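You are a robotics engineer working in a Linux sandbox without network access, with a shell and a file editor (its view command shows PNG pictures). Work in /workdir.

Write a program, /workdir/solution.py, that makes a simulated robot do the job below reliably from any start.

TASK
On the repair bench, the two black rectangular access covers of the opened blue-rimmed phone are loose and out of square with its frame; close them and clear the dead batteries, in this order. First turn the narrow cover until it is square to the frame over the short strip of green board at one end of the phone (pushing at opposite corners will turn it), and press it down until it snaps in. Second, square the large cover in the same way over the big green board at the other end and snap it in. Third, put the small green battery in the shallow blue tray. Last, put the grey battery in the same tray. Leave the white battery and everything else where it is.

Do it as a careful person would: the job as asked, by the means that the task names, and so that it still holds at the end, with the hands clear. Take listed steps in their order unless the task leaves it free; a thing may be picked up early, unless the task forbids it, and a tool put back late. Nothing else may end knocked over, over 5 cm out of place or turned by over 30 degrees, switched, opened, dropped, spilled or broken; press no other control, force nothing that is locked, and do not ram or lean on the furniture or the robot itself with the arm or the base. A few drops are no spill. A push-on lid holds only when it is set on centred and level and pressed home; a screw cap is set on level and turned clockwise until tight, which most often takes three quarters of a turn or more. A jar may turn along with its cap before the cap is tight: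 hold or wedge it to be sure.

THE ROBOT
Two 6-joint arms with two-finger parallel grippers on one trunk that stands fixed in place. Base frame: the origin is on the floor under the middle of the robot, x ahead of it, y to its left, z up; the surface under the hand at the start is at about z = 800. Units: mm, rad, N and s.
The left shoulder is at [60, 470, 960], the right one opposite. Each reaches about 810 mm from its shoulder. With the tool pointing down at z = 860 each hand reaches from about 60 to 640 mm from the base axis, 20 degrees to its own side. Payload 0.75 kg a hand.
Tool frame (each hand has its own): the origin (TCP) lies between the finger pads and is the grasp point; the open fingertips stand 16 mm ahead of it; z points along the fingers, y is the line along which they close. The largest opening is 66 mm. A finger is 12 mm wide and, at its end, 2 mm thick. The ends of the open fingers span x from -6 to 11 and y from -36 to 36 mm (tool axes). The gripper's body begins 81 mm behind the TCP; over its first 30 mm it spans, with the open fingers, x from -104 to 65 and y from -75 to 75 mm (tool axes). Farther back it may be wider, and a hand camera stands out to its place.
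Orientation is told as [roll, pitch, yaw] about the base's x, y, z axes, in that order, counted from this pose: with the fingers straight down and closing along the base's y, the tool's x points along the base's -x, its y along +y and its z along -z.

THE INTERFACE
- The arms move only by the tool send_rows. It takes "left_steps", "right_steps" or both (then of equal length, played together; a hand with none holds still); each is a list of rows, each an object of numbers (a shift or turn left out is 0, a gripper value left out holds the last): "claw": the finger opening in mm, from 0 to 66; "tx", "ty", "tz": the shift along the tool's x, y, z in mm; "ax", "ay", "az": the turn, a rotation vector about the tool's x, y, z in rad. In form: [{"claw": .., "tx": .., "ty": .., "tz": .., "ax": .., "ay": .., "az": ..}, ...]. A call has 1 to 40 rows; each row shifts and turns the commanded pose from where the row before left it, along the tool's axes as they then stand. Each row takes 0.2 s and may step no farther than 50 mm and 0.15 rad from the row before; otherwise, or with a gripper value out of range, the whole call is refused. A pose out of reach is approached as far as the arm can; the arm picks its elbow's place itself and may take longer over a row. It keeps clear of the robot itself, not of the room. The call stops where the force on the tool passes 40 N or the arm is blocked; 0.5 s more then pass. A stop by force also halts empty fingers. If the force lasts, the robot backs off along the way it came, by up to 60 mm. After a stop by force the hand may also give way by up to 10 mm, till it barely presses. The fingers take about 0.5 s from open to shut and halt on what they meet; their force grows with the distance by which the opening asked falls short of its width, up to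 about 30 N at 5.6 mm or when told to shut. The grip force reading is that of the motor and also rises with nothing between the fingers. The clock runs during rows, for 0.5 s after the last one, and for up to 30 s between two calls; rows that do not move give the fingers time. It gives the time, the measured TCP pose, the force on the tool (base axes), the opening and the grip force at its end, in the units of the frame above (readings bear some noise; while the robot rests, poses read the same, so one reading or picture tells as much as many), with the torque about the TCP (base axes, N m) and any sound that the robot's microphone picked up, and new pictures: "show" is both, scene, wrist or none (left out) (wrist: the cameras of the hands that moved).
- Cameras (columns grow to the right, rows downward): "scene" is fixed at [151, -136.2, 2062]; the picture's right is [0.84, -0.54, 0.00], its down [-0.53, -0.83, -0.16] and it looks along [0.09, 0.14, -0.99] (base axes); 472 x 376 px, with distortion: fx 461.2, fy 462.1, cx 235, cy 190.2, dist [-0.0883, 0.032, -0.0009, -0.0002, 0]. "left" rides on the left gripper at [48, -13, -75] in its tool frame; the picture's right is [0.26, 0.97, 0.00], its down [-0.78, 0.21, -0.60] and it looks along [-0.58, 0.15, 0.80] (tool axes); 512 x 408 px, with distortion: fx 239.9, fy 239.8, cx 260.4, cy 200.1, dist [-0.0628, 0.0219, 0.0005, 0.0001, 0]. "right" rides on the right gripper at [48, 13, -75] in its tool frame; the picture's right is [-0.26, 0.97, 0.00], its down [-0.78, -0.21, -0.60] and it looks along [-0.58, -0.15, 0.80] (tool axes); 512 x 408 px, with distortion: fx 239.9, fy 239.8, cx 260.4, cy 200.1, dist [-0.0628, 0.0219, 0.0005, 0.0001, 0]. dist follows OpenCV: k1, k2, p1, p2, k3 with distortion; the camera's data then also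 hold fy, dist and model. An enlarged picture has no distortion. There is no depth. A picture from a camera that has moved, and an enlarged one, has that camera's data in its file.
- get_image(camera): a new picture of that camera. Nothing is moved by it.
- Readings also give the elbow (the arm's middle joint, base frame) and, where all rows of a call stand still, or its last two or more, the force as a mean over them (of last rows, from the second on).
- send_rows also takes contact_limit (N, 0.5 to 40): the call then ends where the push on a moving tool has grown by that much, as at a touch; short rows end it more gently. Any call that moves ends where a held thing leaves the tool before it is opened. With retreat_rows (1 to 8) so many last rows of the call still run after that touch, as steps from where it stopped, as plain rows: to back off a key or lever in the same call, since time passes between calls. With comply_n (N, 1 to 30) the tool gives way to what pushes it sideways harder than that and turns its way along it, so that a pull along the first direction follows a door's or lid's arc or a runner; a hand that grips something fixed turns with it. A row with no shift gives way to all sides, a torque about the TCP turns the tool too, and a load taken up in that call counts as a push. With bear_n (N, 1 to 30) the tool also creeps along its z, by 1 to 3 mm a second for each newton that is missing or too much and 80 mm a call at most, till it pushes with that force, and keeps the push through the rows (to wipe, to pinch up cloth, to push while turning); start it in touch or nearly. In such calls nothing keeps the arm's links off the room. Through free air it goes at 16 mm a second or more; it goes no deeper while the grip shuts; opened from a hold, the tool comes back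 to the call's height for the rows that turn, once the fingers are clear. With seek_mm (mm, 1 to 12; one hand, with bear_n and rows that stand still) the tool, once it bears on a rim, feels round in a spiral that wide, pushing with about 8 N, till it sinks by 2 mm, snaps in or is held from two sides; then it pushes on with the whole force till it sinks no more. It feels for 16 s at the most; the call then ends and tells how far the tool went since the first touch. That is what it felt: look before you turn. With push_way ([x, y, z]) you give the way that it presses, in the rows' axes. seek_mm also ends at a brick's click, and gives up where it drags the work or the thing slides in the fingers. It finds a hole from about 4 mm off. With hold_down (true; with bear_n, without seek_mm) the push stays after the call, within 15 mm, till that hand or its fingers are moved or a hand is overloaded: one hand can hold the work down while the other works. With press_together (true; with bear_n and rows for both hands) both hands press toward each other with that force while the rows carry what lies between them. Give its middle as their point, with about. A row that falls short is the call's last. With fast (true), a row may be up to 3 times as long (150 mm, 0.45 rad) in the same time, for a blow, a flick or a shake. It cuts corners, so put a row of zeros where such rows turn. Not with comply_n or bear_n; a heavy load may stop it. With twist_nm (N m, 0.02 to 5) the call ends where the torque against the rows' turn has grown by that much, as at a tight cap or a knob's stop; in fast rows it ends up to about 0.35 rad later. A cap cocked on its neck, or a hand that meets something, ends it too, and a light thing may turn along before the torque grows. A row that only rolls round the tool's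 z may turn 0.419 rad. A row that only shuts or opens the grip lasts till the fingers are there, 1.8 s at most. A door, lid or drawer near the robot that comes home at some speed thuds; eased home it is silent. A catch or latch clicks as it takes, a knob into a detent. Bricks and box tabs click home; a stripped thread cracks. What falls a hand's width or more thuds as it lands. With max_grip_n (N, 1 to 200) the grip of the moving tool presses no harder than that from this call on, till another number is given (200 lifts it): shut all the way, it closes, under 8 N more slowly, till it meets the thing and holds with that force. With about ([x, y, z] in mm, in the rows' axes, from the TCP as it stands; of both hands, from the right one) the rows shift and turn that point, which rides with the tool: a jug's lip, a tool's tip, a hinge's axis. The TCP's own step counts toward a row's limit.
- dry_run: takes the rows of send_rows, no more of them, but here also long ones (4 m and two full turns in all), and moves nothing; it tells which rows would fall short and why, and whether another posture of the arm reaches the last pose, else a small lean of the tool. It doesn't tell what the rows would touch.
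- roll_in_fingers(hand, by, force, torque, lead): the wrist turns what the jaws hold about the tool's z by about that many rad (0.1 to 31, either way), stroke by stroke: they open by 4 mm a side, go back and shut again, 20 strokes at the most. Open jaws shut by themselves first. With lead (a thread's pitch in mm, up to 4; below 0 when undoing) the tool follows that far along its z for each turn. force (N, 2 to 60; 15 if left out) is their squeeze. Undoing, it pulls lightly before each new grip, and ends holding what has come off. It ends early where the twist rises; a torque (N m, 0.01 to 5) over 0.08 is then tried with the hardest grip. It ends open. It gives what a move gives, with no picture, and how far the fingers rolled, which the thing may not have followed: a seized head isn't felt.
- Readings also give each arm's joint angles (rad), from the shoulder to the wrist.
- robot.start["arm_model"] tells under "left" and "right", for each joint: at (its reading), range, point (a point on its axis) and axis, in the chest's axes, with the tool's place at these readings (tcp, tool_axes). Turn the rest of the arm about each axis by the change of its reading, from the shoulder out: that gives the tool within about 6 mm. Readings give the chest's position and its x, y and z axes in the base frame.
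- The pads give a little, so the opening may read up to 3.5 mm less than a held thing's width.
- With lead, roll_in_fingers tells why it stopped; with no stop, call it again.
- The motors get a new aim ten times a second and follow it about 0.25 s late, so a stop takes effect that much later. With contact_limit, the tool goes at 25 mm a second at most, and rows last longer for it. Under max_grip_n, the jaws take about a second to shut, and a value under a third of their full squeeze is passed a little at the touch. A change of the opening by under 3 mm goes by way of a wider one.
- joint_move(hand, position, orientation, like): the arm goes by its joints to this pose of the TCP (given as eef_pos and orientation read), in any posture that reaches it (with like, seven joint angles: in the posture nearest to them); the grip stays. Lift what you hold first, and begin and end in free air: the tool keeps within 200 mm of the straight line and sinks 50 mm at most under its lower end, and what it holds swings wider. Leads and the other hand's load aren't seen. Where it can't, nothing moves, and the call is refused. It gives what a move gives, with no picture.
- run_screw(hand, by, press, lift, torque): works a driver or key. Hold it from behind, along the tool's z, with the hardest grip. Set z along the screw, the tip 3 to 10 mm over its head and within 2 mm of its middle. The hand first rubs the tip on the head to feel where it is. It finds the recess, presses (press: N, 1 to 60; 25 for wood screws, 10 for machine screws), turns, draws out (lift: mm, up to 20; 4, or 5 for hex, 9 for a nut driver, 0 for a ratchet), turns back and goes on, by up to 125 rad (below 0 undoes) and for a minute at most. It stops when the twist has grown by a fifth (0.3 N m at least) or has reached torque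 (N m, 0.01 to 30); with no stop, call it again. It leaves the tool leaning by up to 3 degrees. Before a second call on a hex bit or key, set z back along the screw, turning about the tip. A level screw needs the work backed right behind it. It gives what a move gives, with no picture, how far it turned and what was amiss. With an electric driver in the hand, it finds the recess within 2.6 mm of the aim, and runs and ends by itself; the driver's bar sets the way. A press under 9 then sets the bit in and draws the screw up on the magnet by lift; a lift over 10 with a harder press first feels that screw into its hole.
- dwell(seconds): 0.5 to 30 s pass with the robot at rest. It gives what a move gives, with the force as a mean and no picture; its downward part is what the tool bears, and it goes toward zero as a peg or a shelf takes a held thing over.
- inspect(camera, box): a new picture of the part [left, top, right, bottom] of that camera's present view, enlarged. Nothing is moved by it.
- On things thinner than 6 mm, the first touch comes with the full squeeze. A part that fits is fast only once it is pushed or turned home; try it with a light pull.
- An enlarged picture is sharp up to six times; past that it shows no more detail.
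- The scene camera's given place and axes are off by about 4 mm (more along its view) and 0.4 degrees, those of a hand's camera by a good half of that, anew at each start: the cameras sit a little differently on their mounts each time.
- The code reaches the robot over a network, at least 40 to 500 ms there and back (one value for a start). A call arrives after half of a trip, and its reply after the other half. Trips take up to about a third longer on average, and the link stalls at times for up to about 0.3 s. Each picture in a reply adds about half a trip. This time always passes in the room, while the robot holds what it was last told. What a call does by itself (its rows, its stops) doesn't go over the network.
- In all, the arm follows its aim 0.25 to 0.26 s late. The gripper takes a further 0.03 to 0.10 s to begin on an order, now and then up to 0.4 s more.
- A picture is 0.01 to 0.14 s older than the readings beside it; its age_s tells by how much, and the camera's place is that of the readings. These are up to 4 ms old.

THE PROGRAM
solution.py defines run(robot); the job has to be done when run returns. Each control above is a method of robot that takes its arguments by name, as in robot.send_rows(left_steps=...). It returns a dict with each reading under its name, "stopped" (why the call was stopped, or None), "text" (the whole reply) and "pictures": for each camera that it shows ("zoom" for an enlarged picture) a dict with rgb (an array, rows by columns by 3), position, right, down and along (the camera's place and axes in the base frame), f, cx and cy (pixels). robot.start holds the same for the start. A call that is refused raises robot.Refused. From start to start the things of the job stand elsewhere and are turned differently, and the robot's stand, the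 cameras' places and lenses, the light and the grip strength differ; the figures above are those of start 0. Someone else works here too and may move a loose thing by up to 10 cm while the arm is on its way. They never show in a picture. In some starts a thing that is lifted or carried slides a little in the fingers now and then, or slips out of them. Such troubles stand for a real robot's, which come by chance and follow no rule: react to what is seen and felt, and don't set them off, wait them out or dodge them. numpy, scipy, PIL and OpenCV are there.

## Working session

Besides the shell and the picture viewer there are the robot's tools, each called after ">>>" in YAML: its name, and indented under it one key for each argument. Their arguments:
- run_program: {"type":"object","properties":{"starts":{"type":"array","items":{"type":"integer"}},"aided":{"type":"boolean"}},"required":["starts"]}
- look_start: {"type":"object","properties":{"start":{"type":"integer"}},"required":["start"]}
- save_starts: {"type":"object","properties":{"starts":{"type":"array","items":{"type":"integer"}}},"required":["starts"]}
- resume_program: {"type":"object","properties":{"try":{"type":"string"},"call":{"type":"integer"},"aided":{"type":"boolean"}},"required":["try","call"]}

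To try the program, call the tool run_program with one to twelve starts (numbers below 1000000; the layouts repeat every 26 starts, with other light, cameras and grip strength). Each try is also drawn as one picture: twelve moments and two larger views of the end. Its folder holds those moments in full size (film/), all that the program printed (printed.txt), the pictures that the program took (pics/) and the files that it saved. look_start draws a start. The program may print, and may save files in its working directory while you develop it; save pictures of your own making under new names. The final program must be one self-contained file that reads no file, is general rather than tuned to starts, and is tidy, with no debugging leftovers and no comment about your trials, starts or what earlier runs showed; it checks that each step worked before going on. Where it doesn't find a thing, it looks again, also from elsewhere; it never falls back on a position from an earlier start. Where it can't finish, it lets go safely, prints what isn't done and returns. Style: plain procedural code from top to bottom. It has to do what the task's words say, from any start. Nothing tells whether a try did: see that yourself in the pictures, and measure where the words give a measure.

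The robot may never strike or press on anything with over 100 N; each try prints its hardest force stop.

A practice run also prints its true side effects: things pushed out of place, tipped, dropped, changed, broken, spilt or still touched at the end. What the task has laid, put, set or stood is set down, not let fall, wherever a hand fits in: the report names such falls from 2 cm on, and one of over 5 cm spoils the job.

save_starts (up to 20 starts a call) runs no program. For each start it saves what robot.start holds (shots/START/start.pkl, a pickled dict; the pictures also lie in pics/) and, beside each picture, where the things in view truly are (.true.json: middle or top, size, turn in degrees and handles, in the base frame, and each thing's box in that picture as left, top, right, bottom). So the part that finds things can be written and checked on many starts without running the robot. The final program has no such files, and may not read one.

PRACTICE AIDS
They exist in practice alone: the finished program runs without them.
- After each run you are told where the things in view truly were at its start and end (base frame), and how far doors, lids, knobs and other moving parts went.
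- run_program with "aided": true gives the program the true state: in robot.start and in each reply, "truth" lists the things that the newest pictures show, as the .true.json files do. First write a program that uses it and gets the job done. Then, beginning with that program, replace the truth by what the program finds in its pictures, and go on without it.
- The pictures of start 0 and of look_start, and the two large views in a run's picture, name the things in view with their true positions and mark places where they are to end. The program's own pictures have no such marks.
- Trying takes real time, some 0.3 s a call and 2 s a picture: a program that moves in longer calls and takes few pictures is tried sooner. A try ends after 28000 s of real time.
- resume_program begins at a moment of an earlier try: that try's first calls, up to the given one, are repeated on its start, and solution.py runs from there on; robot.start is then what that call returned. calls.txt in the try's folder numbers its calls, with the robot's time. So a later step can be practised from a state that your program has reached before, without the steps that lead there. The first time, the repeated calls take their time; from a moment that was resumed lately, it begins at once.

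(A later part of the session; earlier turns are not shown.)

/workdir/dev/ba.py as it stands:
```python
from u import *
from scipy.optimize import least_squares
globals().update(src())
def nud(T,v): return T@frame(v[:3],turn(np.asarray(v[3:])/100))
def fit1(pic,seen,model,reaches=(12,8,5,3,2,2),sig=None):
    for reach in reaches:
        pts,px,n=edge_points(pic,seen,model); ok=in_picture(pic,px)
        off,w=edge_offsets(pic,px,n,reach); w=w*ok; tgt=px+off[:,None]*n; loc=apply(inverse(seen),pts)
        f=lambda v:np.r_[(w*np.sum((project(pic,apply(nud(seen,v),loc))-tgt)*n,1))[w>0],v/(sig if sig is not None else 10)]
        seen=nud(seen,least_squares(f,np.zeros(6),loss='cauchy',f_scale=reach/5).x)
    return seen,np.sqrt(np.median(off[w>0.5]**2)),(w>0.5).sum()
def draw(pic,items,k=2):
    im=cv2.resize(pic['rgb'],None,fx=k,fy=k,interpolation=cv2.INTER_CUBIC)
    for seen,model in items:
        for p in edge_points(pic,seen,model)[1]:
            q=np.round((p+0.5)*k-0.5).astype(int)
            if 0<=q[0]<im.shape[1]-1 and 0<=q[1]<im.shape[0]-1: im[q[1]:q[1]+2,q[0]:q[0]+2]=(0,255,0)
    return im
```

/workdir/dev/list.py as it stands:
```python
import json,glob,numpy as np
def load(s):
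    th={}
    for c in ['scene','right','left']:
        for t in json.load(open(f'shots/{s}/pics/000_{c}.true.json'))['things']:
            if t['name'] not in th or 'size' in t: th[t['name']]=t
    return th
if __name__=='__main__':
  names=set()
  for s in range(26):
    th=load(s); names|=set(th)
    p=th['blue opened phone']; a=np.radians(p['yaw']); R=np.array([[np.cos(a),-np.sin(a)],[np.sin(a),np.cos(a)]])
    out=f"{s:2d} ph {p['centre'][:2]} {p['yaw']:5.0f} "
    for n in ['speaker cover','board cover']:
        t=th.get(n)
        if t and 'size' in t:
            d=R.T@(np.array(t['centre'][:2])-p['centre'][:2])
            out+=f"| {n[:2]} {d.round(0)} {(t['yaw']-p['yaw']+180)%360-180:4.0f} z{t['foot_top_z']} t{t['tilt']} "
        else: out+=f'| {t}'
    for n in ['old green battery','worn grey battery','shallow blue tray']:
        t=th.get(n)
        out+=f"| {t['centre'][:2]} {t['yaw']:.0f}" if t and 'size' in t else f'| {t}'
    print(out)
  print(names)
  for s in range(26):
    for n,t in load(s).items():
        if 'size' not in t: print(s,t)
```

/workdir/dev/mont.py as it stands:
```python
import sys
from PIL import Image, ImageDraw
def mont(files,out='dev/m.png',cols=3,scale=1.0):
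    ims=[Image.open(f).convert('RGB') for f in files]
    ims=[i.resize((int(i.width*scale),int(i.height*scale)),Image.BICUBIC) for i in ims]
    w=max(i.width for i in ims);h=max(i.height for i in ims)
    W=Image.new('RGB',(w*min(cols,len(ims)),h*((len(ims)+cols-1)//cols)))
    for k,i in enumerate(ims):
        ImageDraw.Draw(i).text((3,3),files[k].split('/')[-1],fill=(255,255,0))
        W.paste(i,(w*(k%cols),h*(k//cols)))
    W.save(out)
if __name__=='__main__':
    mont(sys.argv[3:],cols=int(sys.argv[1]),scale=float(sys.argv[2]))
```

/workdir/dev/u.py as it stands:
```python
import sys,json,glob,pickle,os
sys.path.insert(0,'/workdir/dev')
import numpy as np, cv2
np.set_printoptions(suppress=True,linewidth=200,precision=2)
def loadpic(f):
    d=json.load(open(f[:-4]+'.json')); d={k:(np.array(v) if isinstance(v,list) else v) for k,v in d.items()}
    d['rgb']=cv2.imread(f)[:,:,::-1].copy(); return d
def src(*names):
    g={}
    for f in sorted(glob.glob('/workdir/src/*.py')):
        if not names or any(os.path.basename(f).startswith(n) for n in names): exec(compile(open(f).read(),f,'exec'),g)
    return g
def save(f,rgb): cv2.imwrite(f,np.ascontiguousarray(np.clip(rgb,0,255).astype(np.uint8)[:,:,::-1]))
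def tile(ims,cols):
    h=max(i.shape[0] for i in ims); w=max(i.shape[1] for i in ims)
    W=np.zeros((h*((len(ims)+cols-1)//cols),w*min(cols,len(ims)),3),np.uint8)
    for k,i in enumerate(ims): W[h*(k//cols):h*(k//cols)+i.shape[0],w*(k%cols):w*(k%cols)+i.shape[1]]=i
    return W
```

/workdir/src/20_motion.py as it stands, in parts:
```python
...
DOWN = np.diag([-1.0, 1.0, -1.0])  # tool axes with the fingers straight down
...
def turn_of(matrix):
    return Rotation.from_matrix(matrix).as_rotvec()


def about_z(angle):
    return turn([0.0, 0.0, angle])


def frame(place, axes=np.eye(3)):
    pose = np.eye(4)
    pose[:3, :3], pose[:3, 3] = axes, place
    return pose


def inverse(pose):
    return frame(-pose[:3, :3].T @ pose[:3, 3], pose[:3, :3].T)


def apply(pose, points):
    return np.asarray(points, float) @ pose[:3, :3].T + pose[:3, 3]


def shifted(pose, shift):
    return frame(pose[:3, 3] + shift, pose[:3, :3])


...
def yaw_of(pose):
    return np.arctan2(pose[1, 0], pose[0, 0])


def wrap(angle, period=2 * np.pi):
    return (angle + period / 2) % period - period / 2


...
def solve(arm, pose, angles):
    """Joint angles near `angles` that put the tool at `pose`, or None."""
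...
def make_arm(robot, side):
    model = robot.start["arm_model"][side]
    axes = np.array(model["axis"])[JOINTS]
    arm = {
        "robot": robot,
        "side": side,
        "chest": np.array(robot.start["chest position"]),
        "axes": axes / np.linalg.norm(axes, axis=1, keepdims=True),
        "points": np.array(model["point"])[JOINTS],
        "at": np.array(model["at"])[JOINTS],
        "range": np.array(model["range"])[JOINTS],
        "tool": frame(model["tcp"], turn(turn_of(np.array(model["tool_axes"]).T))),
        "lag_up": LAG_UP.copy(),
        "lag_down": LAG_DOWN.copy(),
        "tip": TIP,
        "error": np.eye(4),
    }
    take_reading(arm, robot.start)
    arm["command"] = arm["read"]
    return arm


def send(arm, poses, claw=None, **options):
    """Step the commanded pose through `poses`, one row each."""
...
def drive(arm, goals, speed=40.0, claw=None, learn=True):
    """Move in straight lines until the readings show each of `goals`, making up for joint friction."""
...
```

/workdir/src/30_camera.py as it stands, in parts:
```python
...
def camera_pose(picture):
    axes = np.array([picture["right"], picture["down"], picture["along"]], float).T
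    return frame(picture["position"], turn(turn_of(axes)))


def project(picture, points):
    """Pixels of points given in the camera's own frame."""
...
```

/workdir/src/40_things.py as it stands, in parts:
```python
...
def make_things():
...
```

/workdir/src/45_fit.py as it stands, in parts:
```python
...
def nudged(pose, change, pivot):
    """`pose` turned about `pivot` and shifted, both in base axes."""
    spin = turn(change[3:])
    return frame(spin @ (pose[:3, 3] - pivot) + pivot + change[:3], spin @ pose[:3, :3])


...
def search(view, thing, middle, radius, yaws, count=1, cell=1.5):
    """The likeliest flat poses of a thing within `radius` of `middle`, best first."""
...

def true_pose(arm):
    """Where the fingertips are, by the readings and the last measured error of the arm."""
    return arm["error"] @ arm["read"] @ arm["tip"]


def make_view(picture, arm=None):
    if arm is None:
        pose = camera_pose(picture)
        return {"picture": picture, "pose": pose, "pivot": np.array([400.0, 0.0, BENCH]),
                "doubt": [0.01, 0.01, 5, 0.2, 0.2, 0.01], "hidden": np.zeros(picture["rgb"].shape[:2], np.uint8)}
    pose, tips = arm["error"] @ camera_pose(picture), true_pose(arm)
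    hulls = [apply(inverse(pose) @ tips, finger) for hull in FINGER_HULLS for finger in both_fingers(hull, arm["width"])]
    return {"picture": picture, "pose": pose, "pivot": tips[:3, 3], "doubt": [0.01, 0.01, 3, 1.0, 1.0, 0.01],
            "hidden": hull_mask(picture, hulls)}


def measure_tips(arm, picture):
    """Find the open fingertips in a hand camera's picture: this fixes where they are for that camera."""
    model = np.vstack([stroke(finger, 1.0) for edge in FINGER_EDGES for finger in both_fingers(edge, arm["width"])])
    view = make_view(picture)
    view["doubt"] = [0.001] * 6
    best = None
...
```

View /workdir/dev/m.png

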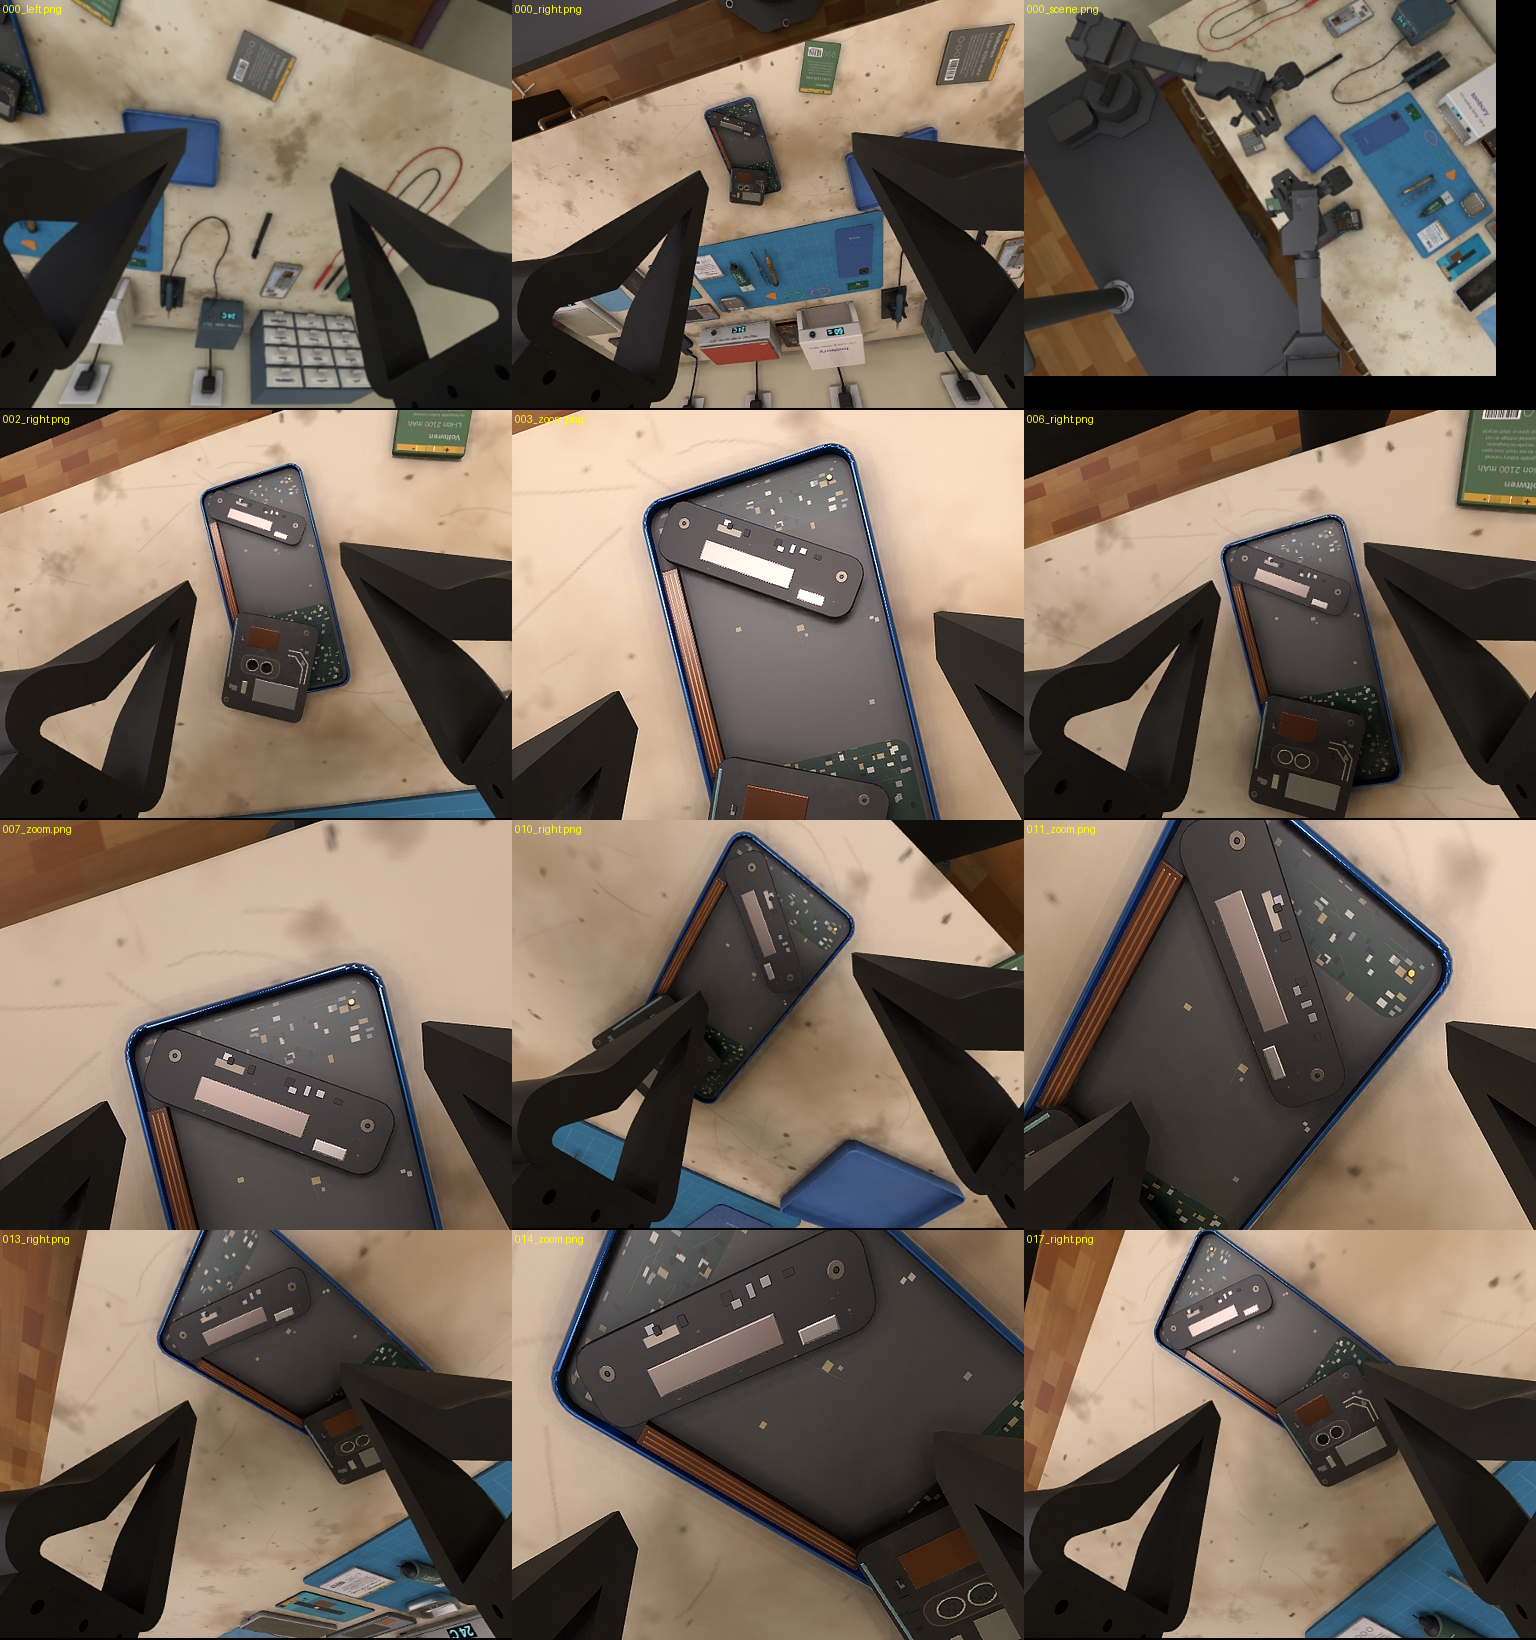

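```bash
cd /workdir; python3 - <<'E'
import re
s=open('src/20_motion.py').read()
s=s.replace('''        "error": np.eye(4),
''','''        "shift": np.zeros(3),
        "spin": np.eye(3),
''')
s+='''
def true_pose(arm):
    """Where the fingertips are, by the readings and the arm's error as last seen."""
    tips = arm["read"] @ arm["tip"]
    return frame(tips[:3, 3] + arm["shift"], arm["spin"] @ tips[:3, :3])


def reading_for(arm, tips):
    return frame(tips[:3, 3] - arm["shift"], arm["spin"].T @ tips[:3, :3]) @ inverse(arm["tip"])


def move(arm, *goals, speed=40.0, claw=None):
    """Bring the fingertips to these poses, one after the other."""
    return drive(arm, [reading_for(arm, goal) for goal in goals], speed, claw)


def upright(place, yaw):
    return frame(place, about_z(yaw) @ DOWN)


'''
open('src/20_motion.py','w').write(s)
s=open('src/45_fit.py').read()
a=s.index('def true_pose'); b=s.index('def make_view')
s=s[:a]+s[b:]
s=s.replace('''    pose, tips = arm["error"] @ camera_pose(picture), true_pose(arm)
''','''    tips = true_pose(arm)
    pose = tips @ inverse(arm["read"] @ arm["tip"]) @ camera_pose(picture)
''')
s+='''def learn_error(arm, view):
    """Take over the arm's error from a view that has been fitted."""
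    read = arm["read"] @ arm["tip"]
    tips = view["pose"] @ inverse(camera_pose(view["picture"])) @ read
    arm["shift"], arm["spin"] = tips[:3, 3] - read[:3, 3], tips[:3, :3] @ read[:3, :3].T


'''
open('src/45_fit.py','w').write(s)
E
cat runs/009_start0/calls.txt | head -12; cat runs/009_start0/pics/003_zoom.json; ls runs/009_start0 runs/009_start0/pics | head -30; python3 -c "
import json;print(json.dumps(json.load(open('shots/0/pics/000_right.true.json')))[:1500])"
```

```text
1 4.8 s send_rows
2 4.9 s get_image
3 5.2 s inspect
4 7.2 s send_rows
5 7.4 s get_image
6 7.7 s inspect
7 10.8 s send_rows
8 10.9 s get_image
9 11.2 s inspect
10 15.1 s send_rows
11 15.3 s get_image
12 15.5 s inspect
{"position": [384.4, -131.4, 968.7], "right": [0.2122, 0.9673, -0.1389], "down": [0.9769, -0.2063, 0.0553], "along": [0.0248, -0.1474, -0.9888], "f": 493.7, "cx": 256.9, "cy": 342.4, "age_s": 0.041}runs/009_start0:
calls.txt
film
film.png
log.txt
pics
printed.txt
solution.py

runs/009_start0/pics:
000_left.json
000_left.png
000_right.json
000_right.png
000_scene.json
000_scene.png
002_right.json
002_right.png
003_zoom.json
003_zoom.png
006_right.json
006_right.png
007_zoom.json
007_zoom.png
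010_right.json
010_right.png
011_zoom.json
011_zoom.png
013_right.json
013_right.png
{"time_s": 0.0, "things": [{"name": "blue opened phone", "centre": [371.0, -143.0, 804.0], "size": [74.0, 157.0, 7.0], "yaw": -90.0, "tilt": 0, "foot_top_z": [800.0, 807.0], "box": [191, 97, 270, 195]}, {"name": "old green battery", "centre": [284.0, -15.0, 802.0], "size": [44.0, 60.0, 5.0], "yaw": -110.0, "tilt": 0, "foot_top_z": [800.0, 805.0], "box": [286, 40, 331, 95]}, {"name": "shallow blue tray", "centre": [463.0, 74.0, 806.0], "size": [115.0, 135.0, 13.0], "yaw": -174.0, "tilt": 0, "foot_top_z": [800.0, 813.0], "box": [333, 125, 426, 211]}, {"name": "worn grey battery", "centre": [320.0, 174.0, 802.0], "size": [61.0, 73.0, 5.0], "yaw": -10.0, "tilt": 0, "foot_top_z": [800.0, 805.0], "box": [422, 23, 503, 87]}, {"name": "speaker cover", "centre": [322.0, -144.0, 806.0], "size": [69.0, 21.0, 4.0], "yaw": -124.0, "tilt": 0, "foot_top_z": [804.0, 808.0], "box": [197, 111, 247, 138]}, {"name": "board cover", "centre": [425.0, -159.0, 809.0], "size": [69.0, 58.0, 4.0], "yaw": -24.0, "tilt": 0, "foot_top_z": [807.0, 811.0], "box": [218, 167, 255, 206]}, {"name": "board brush", "centre": [620.0, 255.0, 807.0], "size": [12.0, 130.0, 15.0], "yaw": -90.0, "tilt": 0, "foot_top_z": [800.0, 815.0], "box": [463, 231, 477, 246]}, {"name": "blue back cover", "centre": [645.0, 0.0, 805.0], "size": [74.0, 157.0, 2.0], "yaw": -93.0, "tilt": 0, "foot_top_z": [804.0, 806.0], "box": [322, 224, 361, 278]}]}
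```

```bash
cd /workdir; cat > src/50_look.py <<'E'
# ---------------------------------------------------------------- looking from the hand

ON_BENCH = [4, 4, 0.01, 0.01, 0.01, 4]
IN_PHONE = [3, 3, 1.5, 1.5, 1.5, 4]


def hand_picture(arm, points=None):
    """A new picture of the hand's camera; enlarged round `points` if these are given."""
    robot, side = arm["robot"], arm["side"]
    if points is None:
        reply = robot.get_image(camera=side)
        picture = reply["pictures"][side]
    else:
        lens = arm["lens"]
        seen = inverse(true_pose(arm) @ inverse(arm["tip"]) @ arm["mount"])
        pixels = project(lens, apply(seen, points))
        reply = robot.inspect(camera=side, box=box_round(lens, pixels))
        picture = reply["pictures"]["zoom"]
    return picture


def box_round(lens, pixels):
    height, width = lens["rgb"].shape[:2]
    low, high = np.clip(pixels.min(axis=0), 0, [width - 100, height - 80]), np.minimum(pixels.max(axis=0), [width, height])
    return [int(v) for v in np.r_[low, np.maximum(high, low + [100, 80])]]


def yaws_near(pose, degrees, step=2.0):
    return yaw_of(pose) + np.radians(np.arange(-degrees, degrees + step / 2, step))


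def see_phone(view, things, radius=12.0, degrees=8.0):
    """Measure the phone and its covers in this view, starting from where they were last seen."""
    phone, covers = things["phone"], [things["narrow"], things["large"]]
    within = [inverse(phone["pose"]) @ cover["pose"] for cover in covers]
    phone["pose"] = search(view, phone, phone["pose"][:3, 3], radius, yaws_near(phone["pose"], degrees))[0]
    phone["doubt"] = ON_BENCH
    for cover, pose in zip(covers, within):
        cover["pose"], cover["doubt"] = phone["pose"] @ pose, IN_PHONE
    fit(view, [phone] + covers)
E
cat > dev/v1.py <<'E'
from ba import *
import time
from list import load
KEY={'phone':'blue opened phone','narrow':'speaker cover','large':'board cover','green':'old green battery','grey':'worn grey battery','tray':'shallow blue tray'}
def truth_things(s):
    T=make_things(); th=load(s)
    for k,n in KEY.items():
        t=th[n]; T[k]['pose']=frame(t['centre'][:2]+[t['foot_top_z'][0]],about_z(np.radians(t['yaw'])))
    return T
class R: pass
def fake_arm(s,side):
    r=R(); r.start=pickle.load(open(f'shots/{s}/start.pkl','rb')); a=make_arm(r,side)
    a['mount']=inverse(a['read'])@camera_pose(r.start['pictures'][side]); measure_tips(a,r.start['pictures'][side]); return a
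def show(p): return np.r_[p[:3,3],np.degrees(Rotation.from_matrix(p[:3,:3]).as_euler('xyz'))]
if __name__=='__main__':
  for s in (0,8):
    a=fake_arm(s,'right'); ims=[]
    for f in sorted(glob.glob(f'runs/009_start{s}/pics/0[0-3]*.png'))[3:21]:
        p=loadpic(f); T=truth_things(s); a['read']=camera_pose(p)@inverse(a['mount']); a['shift']=np.zeros(3); a['spin']=np.eye(3)
        t=time.time(); v=make_view(p,a); see_phone(v,T); learn_error(a,v); t=time.time()-t
        P=inverse(T['phone']['pose'])
        print(f[-13:-4],'%.2f'%t,np.array([T[k]['match'] for k in ('phone','narrow','large')]),show(P@T['narrow']['pose']).round(1),show(P@T['large']['pose']).round(1),a['shift'][2].round(1),np.degrees(turn_of(a['spin']))[:2].round(1))
E
python3 dev/v1.py
```

```text
002_right 0.06 [0.98 1.   0.94] [  0.9 -49.2   3.4   0.3   0.3 -34.2] [16.4 53.7  7.3  0.6 -0.7 66.3] 2.9 [0.6 0.1]
/003_zoom 0.06 [1.   0.99 1.  ] [  0.8 -49.2   3.    0.5   0.1 -34.4] [16.7 54.1  7.5 -0.2  0.2 65.6] 3.3 [ 0.2 -0.2]
006_right 0.06 [0.99 1.   0.97] [  0.7 -49.    3.4   0.    0.  -34.2] [16.1 54.   8.  -0.  -0.8 66.2] 3.0 [-0.4 -0.2]
/007_zoom 0.06 [1.   0.99 0.  ] [  0.8 -49.    3.1   0.    0.2 -34.4] [14.4 52.5  7.   0.  -0.  66.4] 3.6 [ 0.1 -0.6]
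010_right 0.06 [1.   0.99 1.  ] [  0.5 -48.8   4.1   0.2  -0.2 -34.2] [15.9 54.7  7.6 -0.1 -0.2 66.4] 2.2 [-0.4 -0.1]
/011_zoom 0.06 [1.   0.99 0.  ] [  0.8 -48.8   4.1   0.1   0.4 -34.5] [16.4 54.5  7.   0.   0.  66.4] 2.7 [ 1.3 -0.1]
013_right 0.06 [1.   0.99 0.97] [  0.6 -49.    3.9   0.3   0.2 -34.1] [16.2 54.2  7.5  0.  -0.5 66.3] 2.0 [-0.2  0.1]
/014_zoom 0.05 [1.   0.99 0.45] [  0.9 -48.9   3.7  -0.2  -0.1 -34.4] [20.6 53.2  7.1 -0.5 -0.3 65.5] 2.3 [1.2 0. ]
017_right 0.05 [0.93 1.   0.9 ] [  0.8 -49.1   3.5   0.3   0.  -34.3] [16.1 53.8  7.2  0.3 -0.8 66.2] 2.4 [0.  0.3]
/018_zoom 0.05 [1.   0.97 1.  ] [  0.9 -50.3   2.8   0.7   0.2 -34.4] [16.6 53.2  7.6  0.4 -0.7 66. ] 3.1 [ 0.9 -0. ]
020_right 0.06 [1.   1.   0.95] [  0.7 -48.    4.4  -0.3   0.1 -34.5] [16.6 54.5  5.6  0.2 -0.6 65.9] 2.9 [0.2 0.7]
/021_zoom 0.05 [1.   1.   0.98] [  0.7 -50.7   4.3   0.3   0.3 -34.5] [16.8 52.2  6.3 -0.   0.5 65.7] 4.2 [0.2 0.1]
024_right 0.05 [1. 0. 1.] [  0.9 -48.    4.    0.    0.  -33.3] [16.  54.8  6.8 -0.1 -0.5 66.3] 1.3 [0.2 0.1]
/025_zoom 0.05 [1. 0. 1.] [  4.1 -48.3   4.    0.    0.  -31.5] [16.1 54.7  6.7 -0.1 -0.9 66. ] 1.7 [0.2 0.2]
027_right 0.06 [1.   0.   0.99] [  4.2 -47.8   4.   -0.    0.  -31.4] [16.5 54.4  6.5 -0.  -0.6 66.2] 1.9 [0.4 0. ]
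/028_zoom 0.05 [1.   0.   0.99] [  2.3 -46.4   4.   -0.    0.  -33.5] [16.5 54.6  6.9 -0.2 -0.5 66. ] 2.2 [0.3 0.2]
031_right 0.05 [1.   1.   0.97] [  0.9 -48.4   3.8   0.1  -0.1 -34.2] [16.  54.9  7.4 -0.  -0.3 66.3] 2.0 [0.4 0.6]
/032_zoom 0.05 [1.   0.79 0.92] [  0.8 -48.6   3.9   0.   -0.  -34.2] [16.1 54.8  7.  -0.3 -0.8 65.7] 1.2 [0.3 0.3]
002_right 0.07 [0.99 1.   0.98] [  0.2 -48.9   4.3  -0.1  -0.  -35.1] [16.2 54.3  8.  -0.3 -0.7 65.9] -1.1 [-0.4 -0.8]
/003_zoom 0.05 [1. 1. 1.] [  0.6 -48.6   4.6  -0.4  -0.4 -34.7] [16.3 54.7  7.2 -0.5 -0.2 65.9] -1.5 [-0.1 -1.2]
006_right 0.05 [1.   1.   0.91] [  0.4 -48.5   4.3   0.2  -0.3 -34.5] [15.9 55.1  7.5 -1.1 -0.5 66.2] -1.5 [ 0.1 -1.2]
/007_zoom 0.05 [1.   0.99 0.04] [  0.2 -48.4   6.1   0.2   0.1 -34.6] [17.7 51.7  6.8 -0.1 -0.1 65.9] 0.5 [-1.  -1.8]
009_right 0.06 [0.99 1.   0.  ] [  0.4 -48.8   4.4  -0.   -0.2 -34.8] [20.  54.   7.  -0.   0.  64.1] 2.1 [ 0.3 -1.1]
/010_zoom 0.05 [1.   0.99 0.  ] [  0.7 -48.5   4.5  -0.4  -0.6 -34.5] [20.6 52.4  7.   0.   0.  64.2] 2.3 [-0.1 -1.8]
013_right 0.08 [1.   1.   0.96] [ -0.1 -48.8   3.9  -0.   -0.7 -34.7] [15.2 54.2  8.1 -0.2 -0.6 66.5] 1.7 [-0.4 -0.9]
/014_zoom 0.05 [1.   0.99 0.  ] [  0.2 -48.9   3.7   0.1  -1.1 -34.5] [16.6 54.4  7.   0.   0.  66.2] 1.8 [-0.2 -1.4]
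016_right 0.05 [1.   1.   0.94] [  0.4 -48.1   5.   -0.2  -0.4 -35.1] [15.8 55.2  7.6 -1.  -0.3 66.1] 0.7 [ 0.2 -0.9]
/017_zoom 0.05 [0.8  0.99 1.  ] [ -0.1 -50.3   7.   -0.6  -0.8 -34.8] [15.7 53.3  9.5 -0.5 -0.5 65.9] 3.3 [-0.4 -1.3]
020_right 0.05 [1.   0.   0.95] [  1.1 -46.2   4.   -0.   -0.  -35.1] [16.2 54.8  7.1 -1.1 -0.4 65.8] -1.6 [-0.1 -0.9]
/021_zoom 0.05 [0.7  0.   0.98] [  3.  -48.6   4.   -0.   -0.  -33.7] [14.8 54.4  6.6 -1.2 -0.6 65.1] -2.0 [-0.5 -0.1]
024_right 0.05 [0.99 1.   0.12] [  0.5 -47.2   5.8  -0.8  -0.1 -35.1] [19.7 61.4  7.2 -0.  -0.1 65.3] 4.2 [-0.1 -1.6]
/025_zoom 0.05 [0.91 1.   0.29] [  0.7 -50.5   4.9  -1.1   0.3 -33.9] [19.8 51.2  8.8 -0.5  0.7 66.6] 5.3 [-0.9 -1. ]
027_right 0.05 [1.   0.97 0.96] [  0.3 -48.4   4.4   0.   -0.2 -33.4] [16.4 54.2  7.3  0.1  0.3 65.7] 2.8 [ 0.3 -0.8]
/028_zoom 0.05 [0.59 0.48 0.97] [  0.5 -49.    4.5  -0.3  -0.1 -35.7] [15.4 53.9  6.2 -0.  -1.1 64.3] 0.2 [0.2 0.2]
031_right 0.05 [1.   1.   0.47] [  0.6 -49.1   4.8  -0.3  -0.1 -34.5] [20.6 52.7  7.   0.  -0.  64.7] 4.0 [-0.1 -0.9]
/032_zoom 0.05 [0.97 1.   0.  ] [  0.7 -49.5   5.1  -1.   -0.  -34.6] [18.4 55.4  7.   0.   0.  66.2] 3.6 [-0.4 -1.6]
```

```bash
cd /workdir; python3 - <<'E'
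s=open('src/20_motion.py').read()
s=s.replace('''    arm["command"] = arm["read"]
    return arm
''','''    arm["command"] = arm["read"]
    arm["lens"] = robot.start["pictures"][side]
    arm["mount"] = inverse(arm["read"]) @ camera_pose(arm["lens"])
    return arm
''')
open('src/20_motion.py','w').write(s)
E
cat > dev/h.py <<'E'

# ---- dev harness
import pickle
np.set_printoptions(suppress=True,linewidth=200,precision=2)
KEY={'phone':'blue opened phone','narrow':'speaker cover','large':'board cover','green':'old green battery','grey':'worn grey battery','tray':'shallow blue tray'}
LOG=open('log.txt','w'); REC=[]
def note(*a): print(*a,file=LOG,flush=True)
def sh(p): return np.r_[p[:3,3],np.degrees(Rotation.from_matrix(p[:3,:3]).as_euler('xyz'))].round(1)
def sht(p): return sh(p@frame([0,0,0],DOWN))
def truth_things(reply):
    T=make_things(); th={t['name']:t for t in reply['truth'] if 'size' in t}
    for k,n in KEY.items():
        if n in th: t=th[n]; T[k]['pose']=frame(list(t['centre'][:2])+[t['foot_top_z'][0]],about_z(np.radians(t['yaw'])))
    return T
class Spy:
    def __init__(s,r): s.r=r; s.start=r.start; s.Refused=r.Refused; s.last=r.start; s.n=0
    def __getattr__(s,n):
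        def f(**k):
            rep=getattr(s.r,n)(**k); s.last=rep; s.n+=1
            REC.append((n,k,{a:b for a,b in rep.items() if a!='pictures'})); pickle.dump(REC,open('rec.pkl','wb'))
            if rep.get('stopped'): note('   STOP',s.n,rep['stopped'])
            for l in rep['text'].split('\n'):
                if any(w in l.lower() for w in ('sound','click','heard','thud','snap')): note('   TEXT',s.n,l[:200])
            return rep
        return f
def state(arm,T,tag):
    P=inverse(T['phone']['pose'])
    tr={t['name']:t for t in arm['robot'].last.get('truth',[]) if 'size' in t}
    note(f"{tag} #{arm['robot'].n} tips",sht(P@true_pose(arm)),'w',arm['width'],'F',arm['force'],'| ph',sh(T['phone']['pose'])[[0,1,5]],*[f"| {k[0]} {T[k]['match']:.1f} {sh(P@T[k]['pose'])}"+(f" z{tr[KEY[k]]['foot_top_z'][0]:.0f} t{tr[KEY[k]]['tilt']}" if KEY[k] in tr else '') for k in T['watch']])
def look(arm,T,tag,pts=None):
    v=make_view(hand_picture(arm,pts),arm); see_phone(v,T); learn_error(arm,v); state(arm,T,tag); return v
def best_yaw(arm,place,yaw,sweep=0):
    # the one of two grasps that keeps the roll joint nearer its middle
    base=arm['angles']; q=solve(arm,reading_for(arm,upright(place,yaw_of(arm['read']@frame([0,0,0],DOWN)))),base); y0=yaw_of(arm['read']@frame([0,0,0],DOWN))
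    c=[y0+wrap(yaw-y0,np.pi)+k*np.pi for k in (-1,0,1)]
    return min(c,key=lambda y:abs(q[5]-(y+sweep/2-y0)))
E
cat > dev/p1.py <<'E'
def run(robot):
    robot=Spy(robot); T=truth_things(robot.start); T['watch']=['narrow']
    arm=make_arm(robot,'right'); note('tips',measure_tips(arm,arm['lens']),sh(arm['tip']))
    c=T['narrow']
    top=apply(c['pose'],[0,0,3.7]); yaw=best_yaw(arm,top,yaw_of(c['pose'])+np.pi/2,0.6)
    note('yaw',yaw,arm['angles'])
    move(arm,upright(top+[0,0,50],yaw),speed=120); note(arm['angles'])
    look(arm,T,'high')
    yaw+=wrap(yaw_of(c['pose'])+np.pi/2-yaw,np.pi); top=apply(c['pose'],[0,0,3.7])
    move(arm,upright(top+[0,0,15],yaw),claw=40)
    look(arm,T,'low')
    yaw+=wrap(yaw_of(c['pose'])+np.pi/2-yaw,np.pi); top=apply(c['pose'],[0,0,3.7])
    move(arm,upright(top+[0,0,4],yaw),speed=15)
    look(arm,T,'near')
    for k in range(4):
        send(arm,[shifted(arm['command'],[0,0,-1.5*j]) for j in (1,2,3)])
        look(arm,T,'down')
    for k in range(4):
        p=arm['command']; piv=(arm['read']@arm['tip'])[:3,3]
        send(arm,[nudged(p,np.array([0,0,0,0,0,0.025*j]),piv) for j in range(1,5)])
        look(arm,T,'turn')
    for k in range(3):
        d=-T['phone']['pose'][:3,1]
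        send(arm,[shifted(arm['command'],d*1.5*j) for j in (1,2,3)])
        look(arm,T,'slide')
E
cat > dev/mk <<'E'
#!/bin/bash
cd /workdir; cat src/*.py dev/h.py $1 > solution.py; python3 -m py_compile solution.py
E
chmod +x dev/mk; dev/mk dev/p1.py
```

```text
(no output)
```

>>> run_program:
  starts: [0]
  aided: true

```text
start 0: the program ran to its end; ended at 27 s after 28 calls; force stops 0; side effects: blue phone speaker cover is still touched; picture: runs/011_start0/film.png
truly, at the start (base frame, mm): blue opened phone middle [371.0, -143.0, 804.0], turned -90.0 degrees; old green battery middle [284.0, -15.0, 802.0], turned -110.0 degrees; shallow blue tray middle [463.0, 74.0, 806.0], turned -174.0 degrees; worn grey battery middle [320.0, 174.0, 802.0], turned -10.0 degrees; speaker cover middle [322.0, -144.0, 806.0], turned -124.0 degrees; board cover middle [425.0, -159.0, 809.0], turned -24.0 degrees; board brush middle [620.0, 255.0, 807.0], turned -90.0 degrees; blue back cover middle [645.0, 0.0, 805.0], turned -93.0 degrees
truly, at the end (base frame, mm): blue opened phone middle [374.0, -141.0, 804.0], turned -88.0 degrees; old green battery middle [284.0, -15.0, 802.0], turned -110.0 degrees; shallow blue tray middle [463.0, 74.0, 806.0], turned -174.0 degrees; worn grey battery middle [320.0, 174.0, 802.0], turned -10.0 degrees; speaker cover middle [329.0, -142.0, 804.0], turned -127.0 degrees; board cover middle [429.0, -155.0, 809.0], turned -23.0 degrees; long tweezers middle [639.0, -203.0, 807.0], turned -88.0 degrees; new white battery middle [600.0, -320.0, 806.0], turned -90.0 degrees; brass precision screwdriver middle [635.0, -179.0, 809.0], turned -94.0 degrees; work board middle [665.0, -150.0, 802.0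], turned -90.0 degrees; full glue tube middle [648.0, -255.0, 812.0], turned -90.0 degrees; blue back cover middle [645.0, 0.0, 805.0], turned -93.0 degrees; board brush middle [620.0, 255.0, 807.0], turned -90.0 degrees; replacement display middle [640.0, -415.0, 801.0], turned -90.0 degrees; orange opening pick middle [749.0, -207.0, 804.0], turned -70.0 degrees; rubber band middle [760.0, -155.0, 805.0]
```

```bash
cd /workdir; dev/last
```

```text
tips 0.975 [-0.1 1.2 17.4 -0 -0 -0 ]
yaw -0.593411945678072 [1.06 0.35 1.07 0 1.73 1.06]
[0.89 0.34 1.75 0 1.05 1.49]
high #2 tips [-2.7 -53.6 59.6 -0.7 0.3 54.1] w 65.9 F [1 2.8 5.8] | ph [374.8 -145.6 -88.3] | n 1.0 [0.6 -49 4 0.4 -0.1 -34.1] z804 t0
low #4 tips [0.9 -48.1 24.2 -0 -0.3 56.2] w 39.9 F [1.8 3.2 4.7] | ph [375.2 -145 -88.4] | n 1.0 [0.7 -49 3.7 1.1 -0.1 -33.9] z804 t0
near #6 tips [0.4 -49.7 10.4 0 -0.1 56.1] w 39.9 F [3.3 3.5 5.4] | ph [375.3 -144.5 -88.3] | n 1.0 [0.4 -49.2 4 2 -0.3 -33.7] z804 t0
down #8 tips [0.8 -49.6 6.5 -0.1 -0.4 56.1] w 39.9 F [1.9 2.8 6 ] | ph [375.1 -144.7 -88.4] | n 1.0 [0.4 -49.1 3.7 2.4 -0.4 -33.8] z804 t1
down #10 tips [0.8 -49.8 4.9 -0.4 -0.7 56 ] w 40.5 F [-0.6 -1.6 12.6] | ph [375.5 -144.3 -88.3] | n 0.9 [-0.4 -48.7 3.1 2.8 -0.2 -34.3] z802 t0
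down #12 tips [-0 -49.2 4.6 -0.6 -1 56 ] w 40.6 F [-1.7 -2.3 19.3] | ph [375.7 -144.4 -88.3] | n 1.0 [-0.7 -48.2 2.7 3.2 0.1 -33.9] z802 t0
down #14 tips [-0.2 -48.2 4.2 -0.6 -1.2 55.7] w 41.1 F [-2.8 -4.7 27.4] | ph [375.9 -143.6 -88.1] | n 0.9 [-1 -47.4 2.5 3.6 0.2 -34.3] z802 t0
turn #16 tips [-1.2 -49.4 4.4 -0.5 -1 60.3] w 40.5 F [-5.1 -4.2 22.2] | ph [376.3 -142.7 -87.8] | n 0.9 [-0.8 -47 2.4 4 0.3 -34.6] z802 t0
turn #18 tips [-2.6 -50.6 5 -0.3 -0.6 65.5] w 40.5 F [-9.9 -8.3 24.2] | ph [376.6 -142.2 -87.5] | n 1.0 [-0.8 -46.6 2.1 4.2 0.2 -35 ] z802 t0
turn #20 tips [-3.7 -52.2 5.4 0.1 -0.3 71 ] w 40.4 F [-4.9 0.8 25.4] | ph [377.4 -141.6 -87.2] | n 1.0 [-0.8 -46.1 2.1 4.5 0.2 -35.5] z802 t0
turn #22 tips [-4.8 -48.7 5.3 -0.1 -0.3 76.6] w 39.7 F [-11.4 -4 23.4] | ph [373 -141.5 -87.1] | n 0.9 [-0.9 -40.4 1.9 4.8 0.1 -36 ] z802 t0
slide #24 tips [-5.1 -53.4 5.3 0.3 -0.2 76.6] w 40.2 F [0.7 7.8 24.2] | ph [378.5 -140.9 -86.8] | n 1.0 [-0.8 -45 1.5 5.1 -0.2 -36.9] z802 t0
slide #26 tips [-5.3 -53.5 5.8 0.7 -0.5 76.6] w 39.7 F [6.7 10.5 23 ] | ph [378.8 -140.9 -86.6] | n 1.0 [-0.7 -45 1.5 5.4 -0.5 -37.4] z802 t1
slide #28 tips [-4.4 -54.3 5.6 1 -0.8 76.7] w 39.1 F [9.5 11.9 21.8] | ph [378.8 -140.8 -86.5] | n 1.0 [-0.3 -45.5 1.5 5.5 -1.2 -37.9] z802 t1
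```

```bash
cd /workdir; ls runs/011_start0/pics | grep png | tr '\n' ' '; python3 dev/mont.py 3 1 $(ls runs/011_start0/pics/*right.png | sed -n '3p;4p;6p;8p;11p;15p')
```

```text
000_left.png 000_right.png 000_scene.png 002_right.png 005_right.png 007_right.png 009_right.png 012_right.png 014_right.png 016_right.png 019_right.png 021_right.png 023_right.png 026_right.png 028_right.png 030_right.png 032_right.png 
```

View /workdir/dev/m.png

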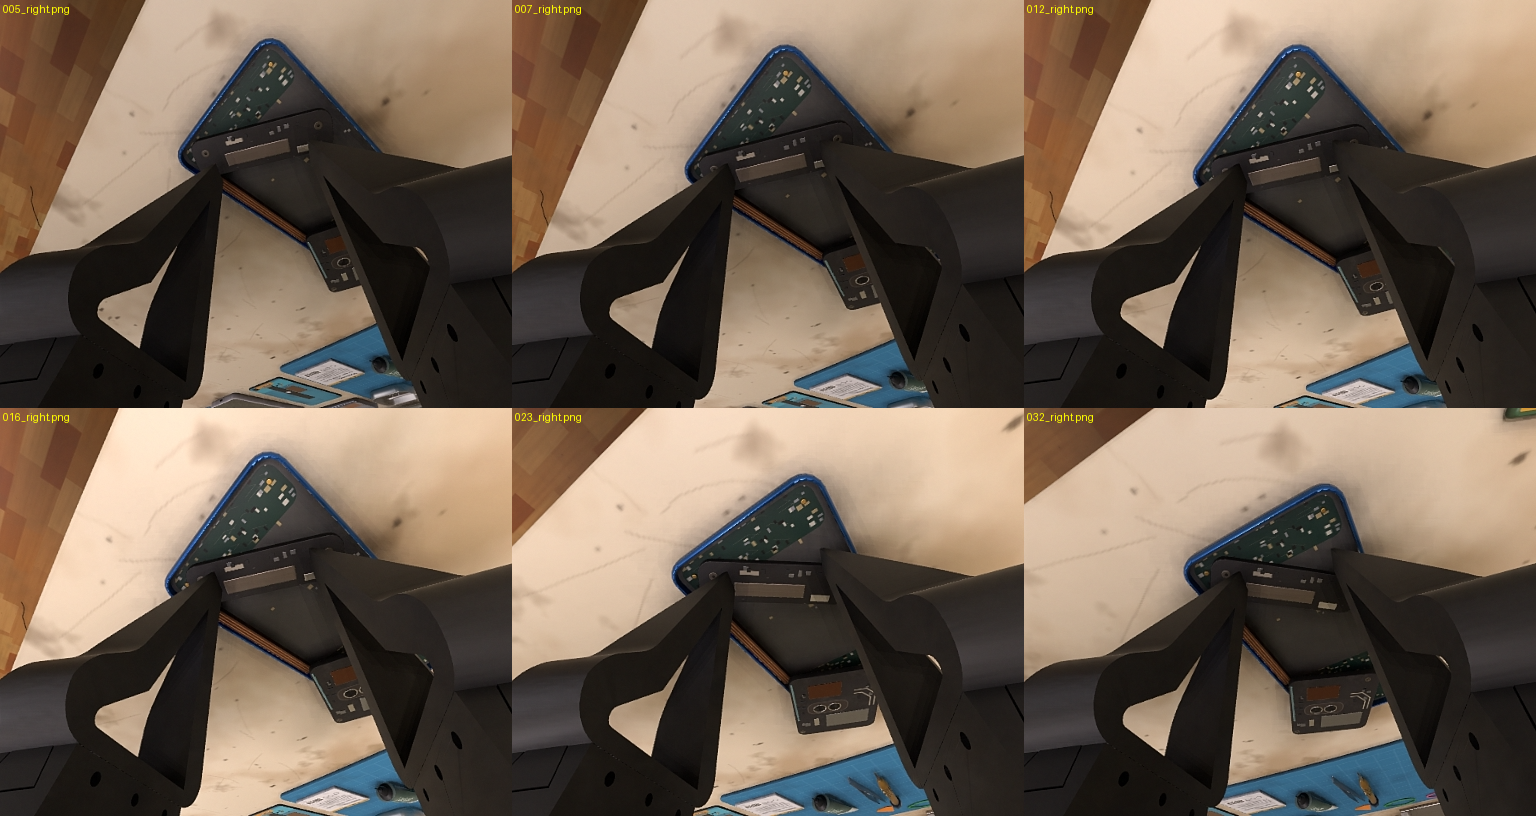

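```bash
cd /workdir; cat > dev/p2.py <<'E'
def run(robot):
    robot=Spy(robot); T=truth_things(robot.start); T['watch']=['narrow']
    arm=make_arm(robot,'right'); note('tips',measure_tips(arm,arm['lens']),sh(arm['tip']))
    c=T['narrow']
    top=apply(c['pose'],[0,0,3.7]); yaw=best_yaw(arm,top,yaw_of(c['pose']),0.6)
    move(arm,upright(top+[0,0,50],yaw),speed=120); note(arm['angles'])
    look(arm,T,'high')
    yaw+=wrap(yaw_of(c['pose'])-yaw,np.pi); top=apply(c['pose'],[-5,0,3.7])
    move(arm,upright(top+[0,0,15],yaw),claw=28)
    look(arm,T,'low')
    yaw+=wrap(yaw_of(c['pose'])-yaw,np.pi); top=apply(c['pose'],[-5,0,3.7])
    move(arm,upright(top+[0,0,4],yaw),speed=15)
    look(arm,T,'near')
    move(arm,upright(np.r_[top[:2],803.5],yaw),speed=10)
    look(arm,T,'down')
    send(arm,[arm['command']]*5,claw=0,max_grip_n=12)
    look(arm,T,'shut'); note(robot.last['right_grip_force'])
    for k in range(4):
        t=true_pose(arm); old=t
        move(arm,nudged(t,np.array([0,0,0,0,0,0.15]),t[:3,3]),speed=20)
        c['pose']=true_pose(arm)@inverse(old)@c['pose']
        look(arm,T,'turn')
    for k in range(3):
        old=true_pose(arm)
        move(arm,shifted(old,[0,0,4]),speed=15)
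        look(arm,T,'lift')
    robot.inspect(camera='right',box=[150,40,400,240])
    move(arm,shifted(true_pose(arm),[0,0,-12]),speed=15)
    look(arm,T,'back')
    send(arm,[arm['command']]*3,claw=28)
    move(arm,shifted(true_pose(arm),[0,0,22]),speed=25)
    look(arm,T,'off')
E
dev/mk dev/p2.py
```

```text
(no output)
```

>>> run_program:
  starts: [0]
  aided: true

```text
start 0: the program crashed; ended at 12 s after 10 calls; force stops 0; side effects: blue phone speaker cover is still touched; picture: runs/012_start0/film.png
truly, at the start (base frame, mm): blue opened phone middle [371.0, -143.0, 804.0], turned -90.0 degrees; old green battery middle [284.0, -15.0, 802.0], turned -110.0 degrees; shallow blue tray middle [463.0, 74.0, 806.0], turned -174.0 degrees; worn grey battery middle [320.0, 174.0, 802.0], turned -10.0 degrees; speaker cover middle [322.0, -144.0, 806.0], turned -124.0 degrees; board cover middle [425.0, -159.0, 809.0], turned -24.0 degrees; board brush middle [620.0, 255.0, 807.0], turned -90.0 degrees; blue back cover middle [645.0, 0.0, 805.0], turned -93.0 degrees
truly, at the end (base frame, mm): blue opened phone middle [371.0, -143.0, 804.0], turned -90.0 degrees; old green battery middle [284.0, -15.0, 802.0], turned -110.0 degrees; shallow blue tray middle [463.0, 74.0, 806.0], turned -174.0 degrees; worn grey battery middle [320.0, 174.0, 802.0], turned -10.0 degrees; speaker cover middle [323.0, -144.0, 806.0], turned -125.0 degrees; board cover middle [426.0, -159.0, 809.0], turned -24.0 degrees; long tweezers middle [639.0, -203.0, 807.0], turned -88.0 degrees; brass precision screwdriver middle [635.0, -179.0, 809.0], turned -94.0 degrees; new white battery middle [600.0, -320.0, 806.0], turned -90.0 degrees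; work board middle [665.0, -150.0, 802.0], turned -90.0 degrees; full glue tube middle [648.0, -255.0, 812.0], turned -90.0 degrees; blue back cover middle [645.0, 0.0, 805.0], turned -93.0 degrees; replacement display middle [640.0, -415.0, 801.0], turned -90.0 degrees; board brush middle [620.0, 255.0, 807.0], turned -90.0 degrees; orange opening pick middle [749.0, -207.0, 804.0], turned -70.0 degrees; rubber band middle [760.0, -155.0, 805.0]
Traceback (most recent call last):
  File "solution.py", line 587, in run
    look(arm,T,'shut'); note(robot.last['right_grip_force'])
                             ~~~~~~~~~~^^^^^^^^^^^^^^^^^^^^
KeyError: 'right_grip_force'
```

```bash
cd /workdir; dev/last; python3 dev/mont.py 3 1 $(ls runs/012_start0/pics/*.png | sed -n '7p;8p;12p;15p;16p;18p')
```

```text
tips 0.975 [-0.1 1.2 17.4 -0 -0 -0 ]
[0.89 0.34 1.75 0 1.05 -0.09]
high #2 tips [2.7 -51.4 60.9 0.7 -1.1 144.4] w 65.9 F [0.8 2.4 5.6] | ph [373.2 -140.7 -88.5] | n 1.0 [0.8 -49 4.6 0.1 0 -34.4] z804 t0
low #4 tips [-5.4 -43.5 25.8 -0 -0.9 145.5] w 27.9 F [-6.4 -8.8 1.9] | ph [373.2 -141 -88.3] | n 1.0 [1 -49 5.1 0.4 -0.2 -34.5] z804 t0
near #6 tips [-2.1 -46.2 11.1 -0.1 -0.3 145.7] w 27.9 F [2.7 2.5 4.8] | ph [373.2 -140.6 -88.2] | n 1.0 [1.3 -49.3 5.3 0.5 -0.5 -34.7] z804 t0
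down #8 tips [-3.7 -45 3.3 0.2 -0.4 145.4] w 27.9 F [-7.2 -10.1 3.5] | ph [372.9 -141 -88.2] | n 1.0 [1.4 -49.4 5.3 0.5 -0.5 -34.8] z804 t0
shut #10 tips [-4.3 -45.2 3.2 0.5 -0.6 145.3] w 20.2 F [-8.8 -12.1 2.7] | ph [373.2 -140.9 -88.1] | n 1.0 [1.3 -48.8 5.1 0.5 -0.6 -35.5] z804 t0
```

View /workdir/dev/m.png

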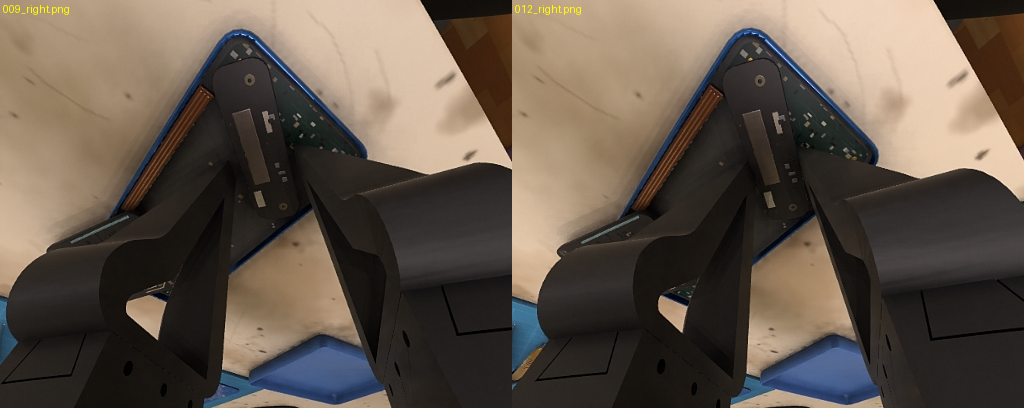

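```bash
cd /workdir; sed -i "s/; note(robot.last\['right_grip_force'\])//" dev/p2.py; dev/mk dev/p2.py
```

```text
(no output)
```

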